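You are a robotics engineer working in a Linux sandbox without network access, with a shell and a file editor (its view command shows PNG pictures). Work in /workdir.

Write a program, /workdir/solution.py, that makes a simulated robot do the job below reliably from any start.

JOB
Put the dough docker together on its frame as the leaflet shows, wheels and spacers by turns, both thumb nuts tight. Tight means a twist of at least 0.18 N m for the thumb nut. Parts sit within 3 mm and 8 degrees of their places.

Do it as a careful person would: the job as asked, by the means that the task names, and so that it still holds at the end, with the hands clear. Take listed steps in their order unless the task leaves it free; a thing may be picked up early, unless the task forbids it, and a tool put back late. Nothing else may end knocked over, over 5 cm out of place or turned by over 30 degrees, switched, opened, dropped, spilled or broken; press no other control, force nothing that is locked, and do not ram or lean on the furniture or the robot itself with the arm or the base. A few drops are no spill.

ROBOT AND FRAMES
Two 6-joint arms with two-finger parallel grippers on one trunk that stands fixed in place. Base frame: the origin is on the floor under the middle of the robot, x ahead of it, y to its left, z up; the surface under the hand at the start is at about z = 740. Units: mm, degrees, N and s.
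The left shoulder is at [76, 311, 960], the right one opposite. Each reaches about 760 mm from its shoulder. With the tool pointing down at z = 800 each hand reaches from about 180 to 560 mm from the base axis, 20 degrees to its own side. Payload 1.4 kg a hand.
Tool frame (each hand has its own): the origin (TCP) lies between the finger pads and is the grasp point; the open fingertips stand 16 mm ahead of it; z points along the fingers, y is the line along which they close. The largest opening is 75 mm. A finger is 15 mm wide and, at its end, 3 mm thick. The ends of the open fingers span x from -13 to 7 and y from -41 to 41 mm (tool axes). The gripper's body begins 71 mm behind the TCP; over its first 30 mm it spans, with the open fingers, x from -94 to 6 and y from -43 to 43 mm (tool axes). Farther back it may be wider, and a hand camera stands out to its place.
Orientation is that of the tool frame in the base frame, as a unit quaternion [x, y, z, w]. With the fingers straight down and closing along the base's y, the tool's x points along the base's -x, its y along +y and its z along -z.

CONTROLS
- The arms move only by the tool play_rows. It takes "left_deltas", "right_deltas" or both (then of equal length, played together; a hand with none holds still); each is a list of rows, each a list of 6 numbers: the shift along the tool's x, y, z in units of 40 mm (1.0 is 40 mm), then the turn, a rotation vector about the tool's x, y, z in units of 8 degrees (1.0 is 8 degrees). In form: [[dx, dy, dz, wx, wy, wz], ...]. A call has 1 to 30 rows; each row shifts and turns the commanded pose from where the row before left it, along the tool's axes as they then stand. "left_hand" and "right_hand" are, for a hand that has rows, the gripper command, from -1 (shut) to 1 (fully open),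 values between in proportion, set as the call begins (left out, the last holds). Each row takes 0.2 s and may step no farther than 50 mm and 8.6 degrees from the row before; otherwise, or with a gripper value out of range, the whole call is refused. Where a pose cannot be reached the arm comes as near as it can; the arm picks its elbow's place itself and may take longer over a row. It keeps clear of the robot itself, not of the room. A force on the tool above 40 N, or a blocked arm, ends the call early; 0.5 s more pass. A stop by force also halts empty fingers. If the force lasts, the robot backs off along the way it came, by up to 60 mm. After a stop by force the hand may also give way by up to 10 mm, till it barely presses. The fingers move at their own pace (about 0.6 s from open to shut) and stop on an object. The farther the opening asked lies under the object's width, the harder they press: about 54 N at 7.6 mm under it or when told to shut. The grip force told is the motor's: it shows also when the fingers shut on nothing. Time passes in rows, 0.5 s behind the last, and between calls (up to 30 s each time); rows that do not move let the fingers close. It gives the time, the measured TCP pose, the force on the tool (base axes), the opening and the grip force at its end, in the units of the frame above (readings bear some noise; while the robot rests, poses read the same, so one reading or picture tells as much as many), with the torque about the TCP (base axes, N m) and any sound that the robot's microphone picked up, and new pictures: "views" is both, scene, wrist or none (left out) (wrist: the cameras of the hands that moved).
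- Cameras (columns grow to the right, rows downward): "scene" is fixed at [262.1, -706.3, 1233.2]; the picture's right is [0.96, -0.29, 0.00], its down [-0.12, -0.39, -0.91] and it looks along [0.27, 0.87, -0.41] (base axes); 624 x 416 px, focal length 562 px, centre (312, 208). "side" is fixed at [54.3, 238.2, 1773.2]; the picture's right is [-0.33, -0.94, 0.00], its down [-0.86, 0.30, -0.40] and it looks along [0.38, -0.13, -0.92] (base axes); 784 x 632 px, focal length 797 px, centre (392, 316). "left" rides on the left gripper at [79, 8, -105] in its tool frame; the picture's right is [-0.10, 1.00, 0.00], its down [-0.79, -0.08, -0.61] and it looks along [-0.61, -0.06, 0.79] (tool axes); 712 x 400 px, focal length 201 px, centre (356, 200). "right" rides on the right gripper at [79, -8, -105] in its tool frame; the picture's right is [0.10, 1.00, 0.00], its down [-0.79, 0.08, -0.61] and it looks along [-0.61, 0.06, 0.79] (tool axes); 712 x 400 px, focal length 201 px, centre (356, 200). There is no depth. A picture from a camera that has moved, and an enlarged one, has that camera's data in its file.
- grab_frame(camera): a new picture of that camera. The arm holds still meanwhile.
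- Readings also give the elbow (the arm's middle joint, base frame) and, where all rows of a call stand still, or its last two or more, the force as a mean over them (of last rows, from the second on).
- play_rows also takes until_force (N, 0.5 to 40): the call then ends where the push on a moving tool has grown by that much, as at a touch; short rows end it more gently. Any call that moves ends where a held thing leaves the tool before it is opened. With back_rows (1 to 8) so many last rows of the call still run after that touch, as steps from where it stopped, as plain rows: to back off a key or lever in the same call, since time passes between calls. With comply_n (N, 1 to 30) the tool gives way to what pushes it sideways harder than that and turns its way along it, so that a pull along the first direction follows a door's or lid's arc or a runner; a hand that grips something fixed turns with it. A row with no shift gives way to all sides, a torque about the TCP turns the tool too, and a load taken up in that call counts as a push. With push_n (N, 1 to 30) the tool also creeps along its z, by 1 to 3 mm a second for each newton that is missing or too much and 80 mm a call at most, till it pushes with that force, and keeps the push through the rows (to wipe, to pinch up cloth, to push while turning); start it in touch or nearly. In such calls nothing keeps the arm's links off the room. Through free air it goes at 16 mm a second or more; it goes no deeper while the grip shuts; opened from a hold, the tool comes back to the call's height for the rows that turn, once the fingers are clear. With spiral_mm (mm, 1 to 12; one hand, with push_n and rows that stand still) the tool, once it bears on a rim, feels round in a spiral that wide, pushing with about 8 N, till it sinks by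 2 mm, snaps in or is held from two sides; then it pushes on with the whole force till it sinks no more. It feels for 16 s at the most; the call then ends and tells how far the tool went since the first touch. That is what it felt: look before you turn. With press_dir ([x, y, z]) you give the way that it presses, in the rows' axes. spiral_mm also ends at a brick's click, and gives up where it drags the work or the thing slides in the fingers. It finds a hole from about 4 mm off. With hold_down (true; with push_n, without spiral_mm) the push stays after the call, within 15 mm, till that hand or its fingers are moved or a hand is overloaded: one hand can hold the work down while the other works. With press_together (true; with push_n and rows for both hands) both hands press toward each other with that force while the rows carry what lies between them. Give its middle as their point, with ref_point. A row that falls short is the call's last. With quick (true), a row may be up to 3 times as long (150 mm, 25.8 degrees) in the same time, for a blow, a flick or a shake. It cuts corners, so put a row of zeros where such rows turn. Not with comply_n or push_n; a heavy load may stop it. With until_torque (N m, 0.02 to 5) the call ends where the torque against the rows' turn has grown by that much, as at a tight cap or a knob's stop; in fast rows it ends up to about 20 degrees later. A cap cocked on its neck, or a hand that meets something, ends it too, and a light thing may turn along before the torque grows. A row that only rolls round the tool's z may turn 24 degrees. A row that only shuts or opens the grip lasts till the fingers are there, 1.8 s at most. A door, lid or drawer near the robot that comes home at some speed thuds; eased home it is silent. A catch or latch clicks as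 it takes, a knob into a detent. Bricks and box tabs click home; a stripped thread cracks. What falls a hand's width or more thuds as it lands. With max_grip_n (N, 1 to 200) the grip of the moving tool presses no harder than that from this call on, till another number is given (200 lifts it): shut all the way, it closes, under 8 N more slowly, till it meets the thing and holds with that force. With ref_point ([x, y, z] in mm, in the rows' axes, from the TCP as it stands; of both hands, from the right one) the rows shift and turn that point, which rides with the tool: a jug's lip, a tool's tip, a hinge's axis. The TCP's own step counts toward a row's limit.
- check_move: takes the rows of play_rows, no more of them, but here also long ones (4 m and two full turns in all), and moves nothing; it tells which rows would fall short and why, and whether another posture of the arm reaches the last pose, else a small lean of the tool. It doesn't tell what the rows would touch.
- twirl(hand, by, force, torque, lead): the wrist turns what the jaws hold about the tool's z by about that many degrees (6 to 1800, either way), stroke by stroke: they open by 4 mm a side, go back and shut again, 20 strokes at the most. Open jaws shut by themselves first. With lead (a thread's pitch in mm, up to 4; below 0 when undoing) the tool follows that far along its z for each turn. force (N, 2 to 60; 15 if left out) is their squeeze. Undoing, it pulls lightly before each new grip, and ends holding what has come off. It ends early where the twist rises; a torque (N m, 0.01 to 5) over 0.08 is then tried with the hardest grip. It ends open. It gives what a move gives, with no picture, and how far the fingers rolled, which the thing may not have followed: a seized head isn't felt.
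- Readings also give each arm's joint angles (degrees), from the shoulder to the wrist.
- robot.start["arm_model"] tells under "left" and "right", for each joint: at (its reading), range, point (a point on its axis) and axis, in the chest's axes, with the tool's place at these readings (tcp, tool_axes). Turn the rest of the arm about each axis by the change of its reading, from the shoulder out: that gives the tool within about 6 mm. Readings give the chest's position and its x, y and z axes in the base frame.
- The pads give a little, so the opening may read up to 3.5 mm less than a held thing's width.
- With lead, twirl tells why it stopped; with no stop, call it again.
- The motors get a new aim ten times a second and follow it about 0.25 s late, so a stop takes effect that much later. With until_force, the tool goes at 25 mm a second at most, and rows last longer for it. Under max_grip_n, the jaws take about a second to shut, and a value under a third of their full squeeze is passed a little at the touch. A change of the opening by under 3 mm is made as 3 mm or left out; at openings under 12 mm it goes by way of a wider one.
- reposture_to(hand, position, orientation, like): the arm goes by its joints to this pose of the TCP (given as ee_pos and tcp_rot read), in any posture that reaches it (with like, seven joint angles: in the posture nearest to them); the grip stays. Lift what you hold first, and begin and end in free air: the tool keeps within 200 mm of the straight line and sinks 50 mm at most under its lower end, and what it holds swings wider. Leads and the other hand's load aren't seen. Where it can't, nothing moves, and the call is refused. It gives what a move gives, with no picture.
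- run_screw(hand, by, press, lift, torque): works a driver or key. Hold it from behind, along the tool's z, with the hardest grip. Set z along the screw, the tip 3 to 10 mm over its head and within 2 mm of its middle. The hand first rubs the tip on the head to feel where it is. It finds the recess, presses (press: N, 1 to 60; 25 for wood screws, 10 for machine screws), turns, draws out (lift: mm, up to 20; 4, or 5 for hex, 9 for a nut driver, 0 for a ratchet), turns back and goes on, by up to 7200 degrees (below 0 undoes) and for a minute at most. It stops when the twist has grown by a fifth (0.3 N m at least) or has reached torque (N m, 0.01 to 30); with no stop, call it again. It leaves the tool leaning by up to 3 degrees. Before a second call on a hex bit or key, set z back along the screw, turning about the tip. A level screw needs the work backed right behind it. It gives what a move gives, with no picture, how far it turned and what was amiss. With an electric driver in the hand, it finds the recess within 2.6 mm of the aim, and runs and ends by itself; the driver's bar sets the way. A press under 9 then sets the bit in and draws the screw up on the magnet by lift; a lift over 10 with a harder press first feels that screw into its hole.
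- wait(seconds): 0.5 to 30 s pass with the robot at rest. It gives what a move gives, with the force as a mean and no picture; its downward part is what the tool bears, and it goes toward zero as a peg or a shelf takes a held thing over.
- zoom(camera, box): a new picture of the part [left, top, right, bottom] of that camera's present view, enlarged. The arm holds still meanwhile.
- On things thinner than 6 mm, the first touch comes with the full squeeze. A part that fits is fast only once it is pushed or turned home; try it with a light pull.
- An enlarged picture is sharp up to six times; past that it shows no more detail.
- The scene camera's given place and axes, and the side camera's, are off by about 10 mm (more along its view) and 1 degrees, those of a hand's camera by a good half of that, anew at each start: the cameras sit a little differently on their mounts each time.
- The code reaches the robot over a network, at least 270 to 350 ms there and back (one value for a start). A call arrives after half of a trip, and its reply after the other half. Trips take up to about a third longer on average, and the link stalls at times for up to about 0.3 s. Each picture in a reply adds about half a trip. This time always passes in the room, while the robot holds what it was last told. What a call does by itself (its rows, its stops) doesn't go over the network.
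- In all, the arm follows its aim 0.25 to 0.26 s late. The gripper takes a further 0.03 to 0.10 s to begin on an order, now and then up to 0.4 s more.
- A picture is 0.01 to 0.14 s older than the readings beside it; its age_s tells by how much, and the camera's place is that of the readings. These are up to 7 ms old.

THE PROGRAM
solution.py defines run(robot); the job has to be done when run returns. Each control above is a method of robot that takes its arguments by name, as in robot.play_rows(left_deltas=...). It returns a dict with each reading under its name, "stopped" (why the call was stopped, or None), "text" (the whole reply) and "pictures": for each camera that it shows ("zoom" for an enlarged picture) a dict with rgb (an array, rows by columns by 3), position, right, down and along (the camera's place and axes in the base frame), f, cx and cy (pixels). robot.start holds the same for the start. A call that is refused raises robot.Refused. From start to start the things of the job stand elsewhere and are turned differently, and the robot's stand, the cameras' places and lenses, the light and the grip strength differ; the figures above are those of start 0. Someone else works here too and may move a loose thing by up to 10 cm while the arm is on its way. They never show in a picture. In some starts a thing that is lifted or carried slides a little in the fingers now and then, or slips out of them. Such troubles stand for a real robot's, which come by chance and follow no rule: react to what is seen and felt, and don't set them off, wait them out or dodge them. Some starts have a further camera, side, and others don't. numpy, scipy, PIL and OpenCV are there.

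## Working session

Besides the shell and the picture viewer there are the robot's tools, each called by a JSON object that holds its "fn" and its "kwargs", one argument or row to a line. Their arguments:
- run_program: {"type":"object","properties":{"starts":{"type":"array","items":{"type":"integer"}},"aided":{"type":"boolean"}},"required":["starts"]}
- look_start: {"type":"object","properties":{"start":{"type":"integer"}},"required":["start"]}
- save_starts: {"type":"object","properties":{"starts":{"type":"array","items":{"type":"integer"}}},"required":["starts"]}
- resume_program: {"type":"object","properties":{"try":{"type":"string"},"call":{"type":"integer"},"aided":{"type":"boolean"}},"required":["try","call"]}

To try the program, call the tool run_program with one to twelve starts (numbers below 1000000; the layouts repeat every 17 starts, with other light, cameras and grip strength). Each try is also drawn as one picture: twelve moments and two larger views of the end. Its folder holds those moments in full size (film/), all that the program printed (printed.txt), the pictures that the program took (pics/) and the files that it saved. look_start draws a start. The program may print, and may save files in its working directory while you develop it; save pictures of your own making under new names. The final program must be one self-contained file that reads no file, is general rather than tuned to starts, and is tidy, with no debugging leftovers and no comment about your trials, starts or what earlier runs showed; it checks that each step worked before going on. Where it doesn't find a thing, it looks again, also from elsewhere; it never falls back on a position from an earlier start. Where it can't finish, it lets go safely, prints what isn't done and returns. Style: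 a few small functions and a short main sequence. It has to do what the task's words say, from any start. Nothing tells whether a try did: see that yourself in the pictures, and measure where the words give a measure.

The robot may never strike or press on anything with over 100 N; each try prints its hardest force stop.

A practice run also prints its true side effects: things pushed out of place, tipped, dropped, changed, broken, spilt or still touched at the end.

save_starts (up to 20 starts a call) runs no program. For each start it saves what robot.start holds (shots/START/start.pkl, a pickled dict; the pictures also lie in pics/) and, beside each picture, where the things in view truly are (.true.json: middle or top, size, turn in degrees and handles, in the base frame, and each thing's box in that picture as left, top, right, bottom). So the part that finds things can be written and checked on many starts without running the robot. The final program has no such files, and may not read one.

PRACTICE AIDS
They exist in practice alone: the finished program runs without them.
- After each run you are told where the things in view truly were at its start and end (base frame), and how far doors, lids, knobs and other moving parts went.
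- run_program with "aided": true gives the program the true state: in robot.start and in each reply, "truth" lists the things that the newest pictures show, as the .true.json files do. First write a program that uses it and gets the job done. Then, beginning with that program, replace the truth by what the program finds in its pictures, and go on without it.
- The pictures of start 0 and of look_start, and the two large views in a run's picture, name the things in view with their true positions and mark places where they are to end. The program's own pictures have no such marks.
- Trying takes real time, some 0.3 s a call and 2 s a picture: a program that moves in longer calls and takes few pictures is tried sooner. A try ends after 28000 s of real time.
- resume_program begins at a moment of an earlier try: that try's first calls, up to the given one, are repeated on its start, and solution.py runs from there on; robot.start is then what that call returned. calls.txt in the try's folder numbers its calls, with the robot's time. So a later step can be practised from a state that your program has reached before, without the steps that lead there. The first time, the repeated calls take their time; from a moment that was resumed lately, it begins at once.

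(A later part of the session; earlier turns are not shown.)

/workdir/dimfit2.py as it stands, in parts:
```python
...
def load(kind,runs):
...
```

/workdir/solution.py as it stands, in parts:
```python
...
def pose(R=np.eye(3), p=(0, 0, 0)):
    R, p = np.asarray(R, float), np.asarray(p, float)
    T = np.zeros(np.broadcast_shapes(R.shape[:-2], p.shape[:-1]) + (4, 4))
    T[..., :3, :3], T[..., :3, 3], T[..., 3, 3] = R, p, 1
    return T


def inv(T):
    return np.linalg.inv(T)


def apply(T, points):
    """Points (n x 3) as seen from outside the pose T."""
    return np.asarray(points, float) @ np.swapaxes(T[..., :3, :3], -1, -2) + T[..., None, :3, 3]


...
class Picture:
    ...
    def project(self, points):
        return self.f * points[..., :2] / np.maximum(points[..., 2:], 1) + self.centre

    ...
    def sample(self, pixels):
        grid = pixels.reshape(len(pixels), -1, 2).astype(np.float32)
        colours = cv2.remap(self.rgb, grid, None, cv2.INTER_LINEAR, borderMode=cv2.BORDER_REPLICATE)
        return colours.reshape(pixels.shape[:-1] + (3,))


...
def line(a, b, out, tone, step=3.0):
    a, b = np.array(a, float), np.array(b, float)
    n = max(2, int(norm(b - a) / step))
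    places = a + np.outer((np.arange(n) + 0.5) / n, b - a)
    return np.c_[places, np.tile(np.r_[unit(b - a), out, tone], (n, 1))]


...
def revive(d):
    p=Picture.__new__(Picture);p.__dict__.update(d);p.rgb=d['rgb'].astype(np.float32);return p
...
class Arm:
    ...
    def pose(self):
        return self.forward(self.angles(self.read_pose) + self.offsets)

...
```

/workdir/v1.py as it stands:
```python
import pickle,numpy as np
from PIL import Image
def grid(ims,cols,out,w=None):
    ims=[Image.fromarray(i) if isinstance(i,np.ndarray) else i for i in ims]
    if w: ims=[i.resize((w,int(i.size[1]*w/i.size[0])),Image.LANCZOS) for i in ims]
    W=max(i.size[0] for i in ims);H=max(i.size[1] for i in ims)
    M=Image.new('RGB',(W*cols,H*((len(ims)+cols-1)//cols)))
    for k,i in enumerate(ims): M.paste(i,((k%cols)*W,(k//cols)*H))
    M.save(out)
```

View /workdir/a.png

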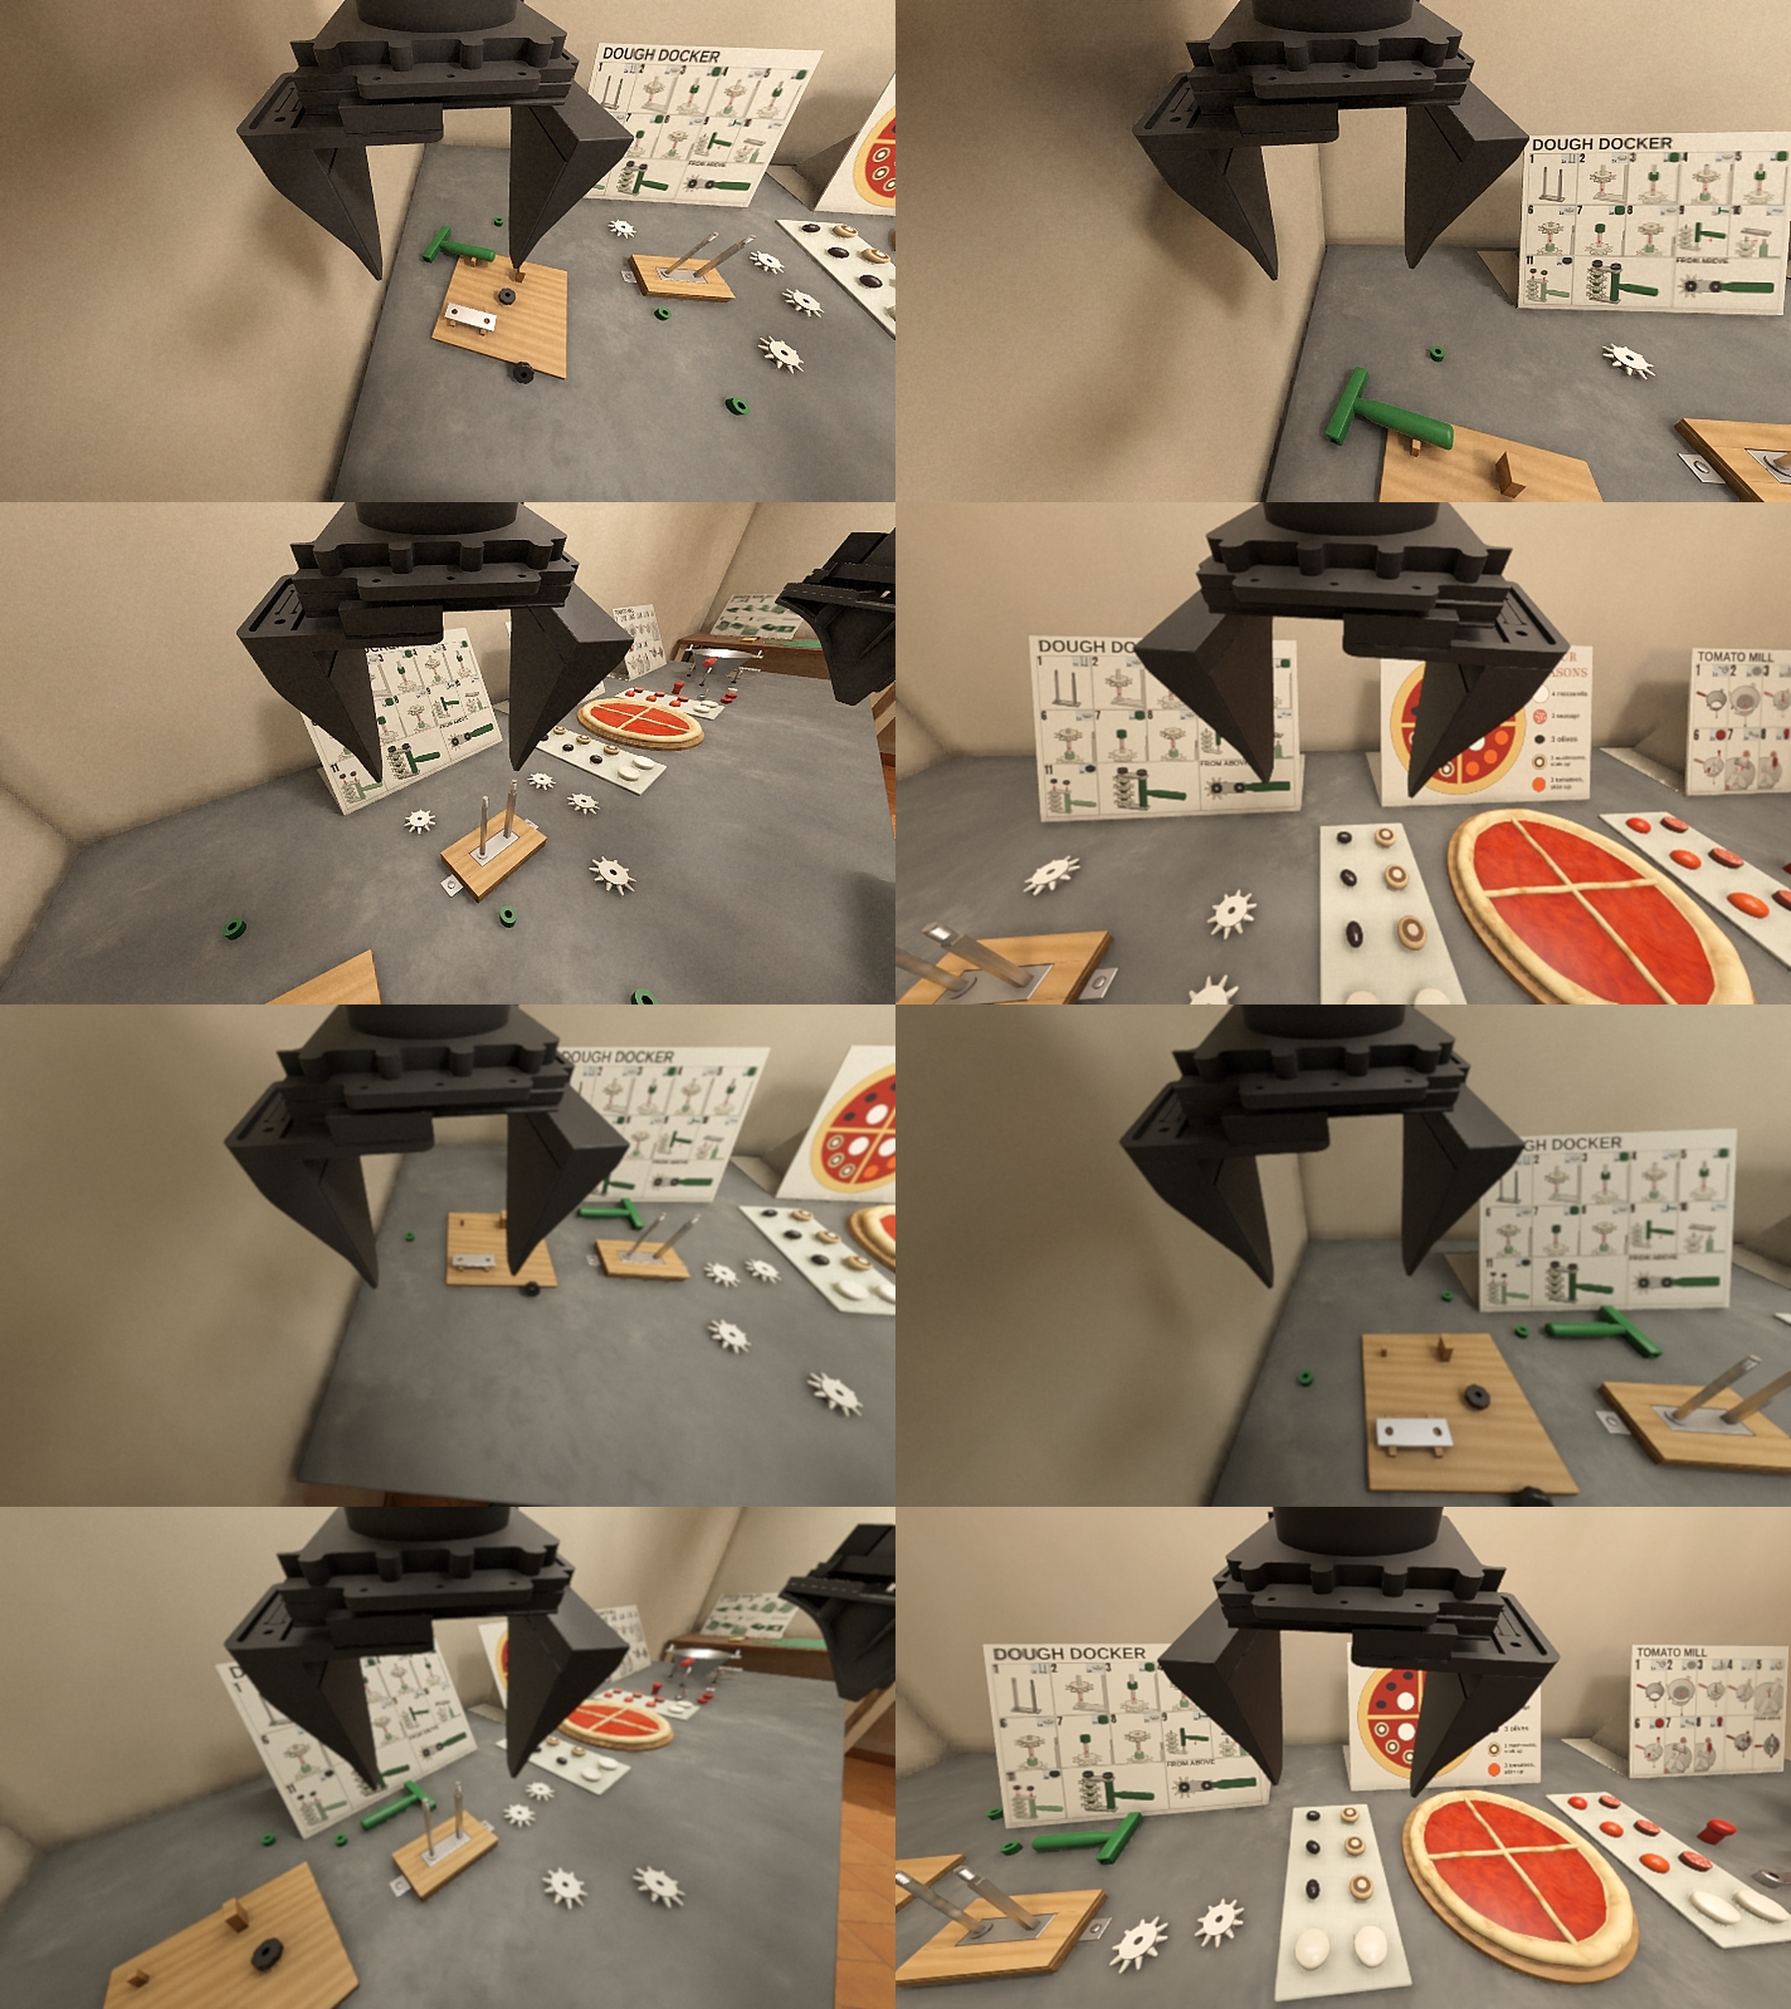

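```bash
cd /workdir; cat > t7.py <<'E'
from solution import *
from v1 import grid
ims=[]
for s,k,c in ((9,1,(577,260)),(13,0,(530,226)),(1,0,(430,255))):
    L=[e for e in pickle.load(open(f'runs/007_start{s}/log.pkl','rb')) if e['kind']=='survey']
    p=revive(L[k]['pic'])
    g=np.arange(-130,130,.4);P=np.stack([c[0]-g[:,None]+0*g,c[1]-g+0*g[:,None],750+0*g+0*g[:,None]],-1)
    im=p.sample(p.project(apply(inv(p.pose),P.reshape(-1,3))).reshape(len(g),len(g),2)).astype(np.uint8)
    for i in range(25,650,50):cv2.line(im,(i,0),(i,8),(255,255,0));cv2.line(im,(0,i),(8,i),(255,255,0))
    ims.append(im);print(p.pose[:3,3]-[*c,750])
grid(ims,3,'a.png',650)
ims=[]
for s in (9,13,1,0):
    ims+=[e['pic']['rgb'][::-1,::-1].copy() for e in pickle.load(open(f'runs/007_start{s}/log.pkl','rb')) if e['kind']=='near' and 'plate' in e['thing']['name']]
grid(ims[:6],3,'b.png',650)
E
python3 t7.py
```

```text
[-194.49  102.2   324.89]
[-299.77  107.27  381.67]
[-207.7    82.23  386.97]
```

View /workdir/a.png

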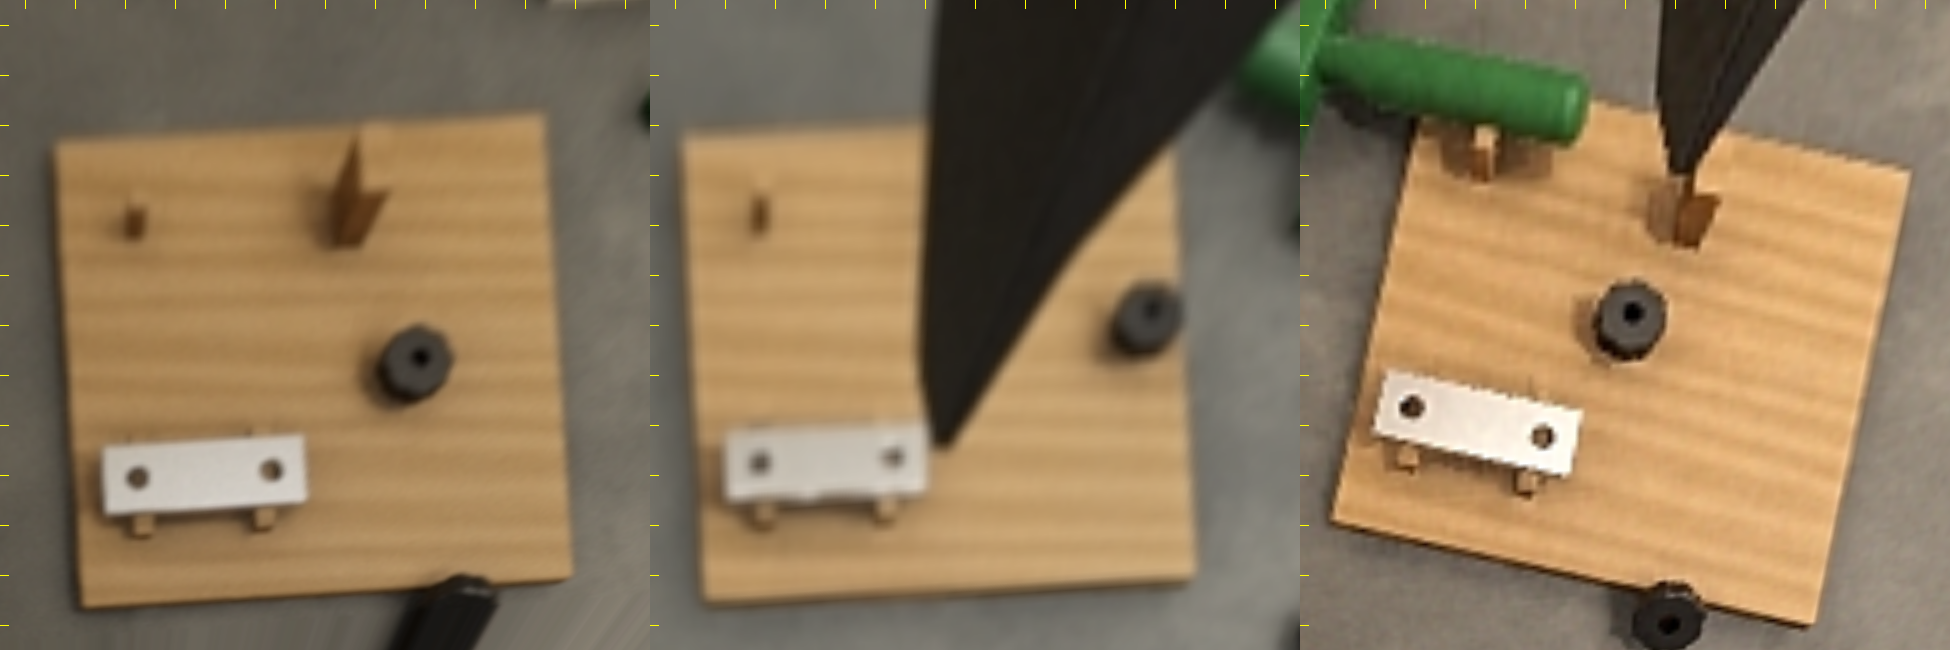

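View /workdir/b.png

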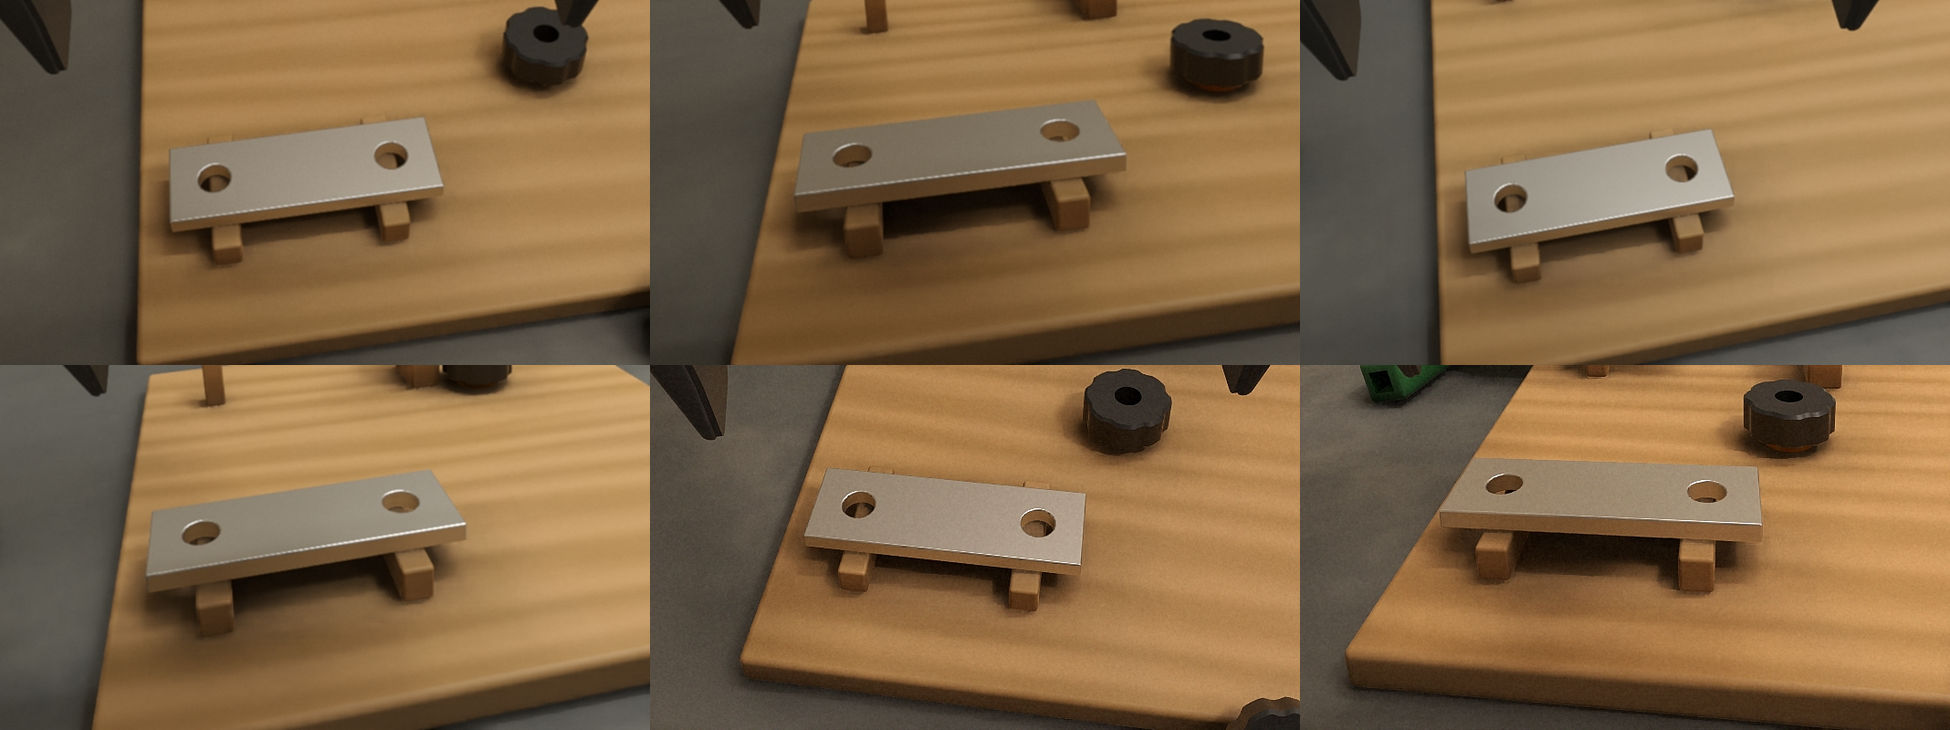

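```bash
cd /workdir && ls && cat build.sh && wc -l src/*.py && cat src/a_geo.py src/b_fit.py
```

```text
__pycache__
a.png
b.png
build.sh
d1.py
d2.py
dimfit.py
dimfit2.py
dimfit3.py
dump.py
exp1.py
exp2.py
exp3.py
exp4.py
exp5.py
exp6.py
exp7.py
exp8.py
exp9.py
explib.py
kfit.py
kin.py
m_scene0.png
m_scene1.png
m_side0.png
m_side1.png
meas.py
mont.py
n0.png
n11.png
n2.png
n7.png
nestfit.py
old
pics
plot.py
runs
shots
solution.py
src
start0
t2.py
t3.py
t4.py
t5.py
t6.py
t7.py
t_ik.py
v1.py
vis.py
#!/bin/bash
# usage: build.sh extra.py...
cat src/[a-c]_*.py src/dev.py src/[d-y]_*.py "$@" > solution.py; python3 -m py_compile solution.py
  126 src/a_geo.py
  178 src/b_fit.py
   90 src/c_models.py
  166 src/d_arm.py
   25 src/dev.py
   81 src/e_calib.py
  666 total
"""Puts the dough docker together: wheels and spacers by turns, handle, side plate, two thumb nuts.

Everything is measured with the hand cameras. Outline models of the parts are fitted to the
pictures, and views of the frame's wooden nest calibrate each arm's joint offsets.
Units are mm and radians; a pose is a 4 x 4 matrix, and most helpers also take stacks of them.
"""
import cv2
import numpy as np
from numpy.linalg import norm
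from scipy import ndimage
from scipy.optimize import least_squares
from scipy.spatial.transform import Rotation

DEG = np.pi / 180
X, Y, Z = np.eye(3)
TABLE = 740.0
NEST_HEIGHT = 19.0
ROD_Y, POST_Y, STUD_TOP = 26.0, -26.0, 107.5    # in the nest's axes, from the middle of its top


class Trouble(Exception):
    """A step did not work; it may be tried again."""


# ---------------------------------------------------------------- poses

def rot(v):
    v = np.asarray(v, float)
    return Rotation.from_rotvec(v.reshape(-1, 3)).as_matrix().reshape(v.shape + (3,))


def rotvec(R):
    return Rotation.from_matrix(R.reshape(-1, 3, 3)).as_rotvec().reshape(R.shape[:-1])


def pose(R=np.eye(3), p=(0, 0, 0)):
    R, p = np.asarray(R, float), np.asarray(p, float)
    T = np.zeros(np.broadcast_shapes(R.shape[:-2], p.shape[:-1]) + (4, 4))
    T[..., :3, :3], T[..., :3, 3], T[..., 3, 3] = R, p, 1
    return T


def inv(T):
    return np.linalg.inv(T)


def apply(T, points):
    """Points (n x 3) as seen from outside the pose T."""
    return np.asarray(points, float) @ np.swapaxes(T[..., :3, :3], -1, -2) + T[..., None, :3, 3]


def at(T, point):
    return T[..., :3, :3] @ np.asarray(point, float) + T[..., :3, 3]


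def shifted(T, by):
    return pose(p=by) @ T


def turned(T, v, about):
    R = rot(v)
    return pose(R, about - R @ about) @ T


def twist(T):
    return np.concatenate([T[..., :3, 3], rotvec(T[..., :3, :3])], -1)


def untwist(x):
    return pose(rot(x[..., 3:]), x[..., :3])


def unit(v):
    return v / (norm(v, axis=-1, keepdims=True) + 1e-12)


def bearing(v):
    return np.arctan2(v[..., 1], v[..., 0])


def wrap(angle, period=2 * np.pi):
    return (angle + period / 2) % period - period / 2


def angle_about(axis, a, b):
    """The turn about an axis that takes direction a towards direction b."""
    return np.arctan2(np.cross(a, b) @ axis, (a * b).sum(-1) - (a @ axis) * (b @ axis))


def turn_onto(a, b):
    """Rotation vector of the shortest turn from direction a to direction b."""
    axis = np.cross(a, b)
    return unit(axis) * np.arctan2(norm(axis), a @ b)


def pointing(p, heading, tilt):
    """The tool at p, leaning from straight down towards the heading, its fingers closing level."""
    R = rot(np.multiply.outer(heading, Z)) @ rot(np.multiply.outer(tilt, -Y)) @ np.diag([-1.0, 1, -1])
    return pose(R, p)


def between(A, B, mm, deg):
    """Poses on the straight way from A (left out) to B, in steps of at most that size."""
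    v, d = rotvec(A[:3, :3].T @ B[:3, :3]), B[:3, 3] - A[:3, 3]
    n = int(max(1, np.ceil(norm(d) / mm), np.ceil(norm(v) / DEG / deg)))
    s = np.arange(1, n + 1)[:, None] / n
    return pose(A[:3, :3] @ rot(v * s), A[:3, 3] + d * s)


class Solid:
    """A box, or an upright cylinder if only its radius and half height are given."""

    def __init__(self, half, T=np.eye(4)):
        self.half, self.pose = np.array(half, float), T

    def placed(self, T):
        return Solid(self.half, T @ self.pose)

    def distance(self, points):
        local = abs((points - self.pose[:3, 3]) @ self.pose[:3, :3])
        if len(self.half) == 2:
            local = np.stack([np.hypot(local[..., 0], local[..., 1]), local[..., 2]], -1)
        beyond = local - self.half
        return norm(np.maximum(beyond, 0), axis=-1) + np.minimum(beyond.max(-1), 0)


# ---------------------------------------------------------------- fitting outlines to pictures

# Weights on the logarithm of red, green and blue that are larger inside a thing than beside it.
WOOD, STEEL, GREEN = (1, 0, -1), (-1, 0, 1), (-0.6, 1, -0.4)
LIGHT, DARK, ANY = (0.33, 0.33, 0.33), (-0.33, -0.33, -0.33), (0, 0, 0)


class Picture:
    def __init__(self, shot):
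        self.rgb = shot['rgb'][..., :3].astype(np.float32)
        self.f, self.centre = shot['f'], np.array([shot['cx'], shot['cy']]) - 0.5
        self.size = np.array(self.rgb.shape[1::-1])
        axes = np.array([shot['right'], shot['down'], shot['along']]).T
        self.read_pose = pose(Rotation.from_matrix(axes).as_matrix(), shot['position'])

    def project(self, points):
        return self.f * points[..., :2] / np.maximum(points[..., 2:], 1) + self.centre

    def inside(self, pixels, margin=0):
        return ((pixels >= margin) & (pixels <= self.size - 1 - margin)).all(-1)

    def sample(self, pixels):
        grid = pixels.reshape(len(pixels), -1, 2).astype(np.float32)
        colours = cv2.remap(self.rgb, grid, None, cv2.INTER_LINEAR, borderMode=cv2.BORDER_REPLICATE)
        return colours.reshape(pixels.shape[:-1] + (3,))


# An outline has a row for each sample: its place, its direction, the way outwards and the tone inside.

def line(a, b, out, tone, step=3.0):
    a, b = np.array(a, float), np.array(b, float)
    n = max(2, int(norm(b - a) / step))
    places = a + np.outer((np.arange(n) + 0.5) / n, b - a)
    return np.c_[places, np.tile(np.r_[unit(b - a), out, tone], (n, 1))]


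def circle(centre, radius, tone, n=48):
    """A level circle, or with a radius for each of the n samples any closed curve round the centre."""
    angle = np.arange(n) * 2 * np.pi / n
    out = np.c_[np.cos(angle), np.sin(angle), 0 * angle]
    places = centre + np.reshape(radius, (-1, 1)) * out
    along = unit(np.roll(places, -1, 0) - np.roll(places, 1, 0))
    return np.c_[places, along, np.cross(along, Z), np.tile(tone, (n, 1))]


def drum(radius, half, eye, tone, inner=None, n=48):
    """The rims of an upright cylinder: its silhouette and, with a tone for it, the near edge of a face."""
    rows = []
    for s in (-1, 1):
        rim = circle(s * half * Z, radius, tone, n)
        near, face = ((eye - rim[:, :3]) * rim[:, 6:9]).sum(1) > 0, s * eye[2] > half
        rim[:, 8] = s
        rows.append(rim[near != face])
        if face and inner is not None:
            rows.append(np.c_[rim[near, :9], np.tile(inner, (near.sum(), 1))])
    return np.vstack(rows)


def rounded(outline, radius, eye):
    """The silhouette of a body that lies this much outside the one outlined, with round edges."""
    normal = unit(np.cross(outline[:, 3:6], outline[:, :3] - eye))
    normal *= np.sign((normal * outline[:, 6:9]).sum(1, keepdims=True))
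    return np.c_[outline[:, :3] + radius * normal, outline[:, 3:6], normal, outline[:, 9:]]


def moved(outline, T):
    return np.c_[apply(T, outline[:, :3]), outline[:, 3:6] @ T[:3, :3].T, outline[:, 6:9] @ T[:3, :3].T, outline[:, 9:]]


def clear_of(solid, outline, eye):
    """The samples that have the solid neither in front of them nor behind them."""
    rays = outline[:, None, :3] + unit(outline[:, None, :3] - eye) * np.arange(-70, 70, 3.0)[:, None]
    return outline[solid.distance(rays).min(1) > 0]


def flanks(a, b, radii, eye, tone, step=3.0):
    """The two silhouette lines of a cylinder or slim cone from a to b."""
    a, b = np.array(a, float), np.array(b, float)
    ra, rb = np.broadcast_to(radii, 2)
    axis = unit(b - a)
    along = (eye - a) @ axis
    view = eye - a - along * axis
    cos = np.clip((ra + (rb - ra) * along / norm(b - a)) / norm(view), -1, 1)
    outs = [cos * unit(view) + s * np.sqrt(1 - cos ** 2) * np.cross(axis, unit(view)) for s in (-1, 1)]
    return np.vstack([line(a + ra * o, b + rb * o, o, tone, step) for o in outs])


def box(low, high, eye, tone, inner=None, step=3.0):
    """The silhouette of a box and, with a tone for them, the edges between its visible faces."""
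    ends = np.array([low, high], float)
    seen = np.array([eye < ends[0], eye > ends[1]])
    rows = [np.zeros((0, 12))]
    for k, a, b in np.ndindex(3, 2, 2):
        i, j = (k + 1) % 3, (k + 2) % 3
        faces = int(seen[a, i]) + int(seen[b, j])
        if faces == 1 or (faces == 2 and inner is not None):
            edge, out = ends.copy(), np.zeros(3)
            edge[:, i], edge[:, j], out[i], out[j] = ends[a, i], ends[b, j], 2 * a - 1, 2 * b - 1
            rows.append(line(*edge, out, tone if faces == 1 else inner, step))
    return np.vstack(rows)


def contour(picture, T, outline):
    """Pixels and outward normals of an outline whose pose in the camera is T."""
    points = apply(T, outline[:, :3])
    pixels = picture.project(points)
    along = picture.project(points + 0.1 * outline[:, 3:6] @ T[:3, :3].T) - pixels
    out = picture.project(points + 0.1 * outline[:, 6:9] @ T[:3, :3].T) - pixels
    normals = unit(np.c_[along[:, 1], -along[:, 0]])
    return pixels, normals * np.where((normals * out).sum(1) < 0, -1, 1)[:, None]


def find_edges(picture, pixels, normals, tones, reach):
    """For each sample, how far along its normal the best edge of the right tone lies, and its weight."""
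    k = np.arange(-reach - 3, reach + 4.0)
    base = pixels[:, None] + k[:, None] * normals[:, None]
    across = np.c_[-normals[:, 1], normals[:, 0]][:, None]
    profile = sum(picture.sample(base + a * across) for a in (-1, 0, 1)) / 3
    slope = norm(profile[:, 2:] - profile[:, :-2], axis=2)[:, 1:-1]
    tone = (np.log(profile + 8) * tones[:, None]).sum(2)
    drop = (tone[:, :-6] + tone[:, 1:-5] - tone[:, 6:] - tone[:, 5:-1]) / 2
    right_tone = np.where(tones.any(1)[:, None], np.clip(drop / 0.25, 0, 1), 1)
    middle = slope[:, 1:-1]
    strength = middle / (middle + 12) * right_tone * (middle >= slope[:, :-2]) * (middle >= slope[:, 2:])
    best = np.argmax(strength * np.exp(-0.5 * (k[3:-3] / (0.9 * reach)) ** 2), 1)
    rows = np.arange(len(pixels))
    a, b, c = (slope[rows, best + i] for i in range(3))
    offset = k[3:-3][best] + np.clip(0.5 * (a - c) / np.minimum(a - 2 * b + c, -1e-3), -0.5, 0.5)
    return offset, np.clip((strength[rows, best] - 0.2) / 0.4, 0, 1)


def fit(model, picture, T, sigma, reaches=(16, 11, 7, 5, 3, 3)):
    """Refines the pose T of a model in the camera; sigma tells how far it may be off, in its own axes.

    Returns the pose, the share of the outline that was found, and the pose's information matrix.
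    """
    start, prior = T, np.diag(1 / np.square(sigma))
    for reach in reaches:
        outline = model(inv(T)[:3, 3])
        pixels, normals = contour(picture, T, outline)
        seen = picture.inside(pixels, 4)
        if seen.sum() < 12:
            return start, 0.0, prior
        outline, pixels, normals = outline[seen], pixels[seen], normals[seen]
        offset, found = find_edges(picture, pixels, normals, outline[:, 9:], reach)
        edges = pixels + offset[:, None] * normals
        for step in range(5):
            points = apply(T, outline[:, :3])
            miss = ((edges - picture.project(points)) * normals).sum(1)
            pull = np.c_[normals, -(normals * points[:, :2]).sum(1) / points[:, 2]]
            pull = pull * picture.f / points[:, 2:] @ T[:3, :3]
            jacobian = np.c_[pull, np.cross(outline[:, :3], pull)]
            scale = max(0.7, 0.5 * reach * 0.7 ** step) if reach > 3 else 0.7
            weight = found / (1 + (miss / scale) ** 2) ** 2 / (2 * scale) ** 2
            information = jacobian.T @ (jacobian * weight[:, None]) + prior
            T = T @ untwist(np.linalg.solve(
                information, jacobian.T @ (weight * miss) + prior @ twist(inv(T) @ start)))
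    return T, float(np.mean((found > 0.3) & (abs(miss) < 1.5))), information


def slide(model, picture, T, reach):
    """Swings a pose about the camera, by up to reach pixels, to where the model's tones match best."""
    outline = model(inv(T)[:3, 3])
    outline = outline[::1 + len(outline) // 200]
    pixels, normals = contour(picture, T, outline)
    step = max(1.0, reach / 20)
    k = np.arange(-reach, reach + 1, step)
    shifts = np.stack(np.meshgrid(k, k), -1).reshape(-1, 2)
    places, gap = pixels[:, None] + shifts, max(3, 1.5 * step) * normals[:, None]
    contrast = np.log(picture.sample(places - gap) + 8) - np.log(picture.sample(places + gap) + 8)
    tones = outline[:, None, 9:]
    match = np.where(tones.any(2), (contrast * tones).sum(2), abs(contrast).mean(2))
    match = np.clip(match / 0.3, -1, 1) * picture.inside(places)
    middle = np.clip(pixels, 0, picture.size).mean(0) - picture.centre
    best = middle + shifts[np.argmax(match.mean(0))]
    return pose(rot(turn_onto(np.r_[middle, picture.f], np.r_[best, picture.f]))) @ T
```

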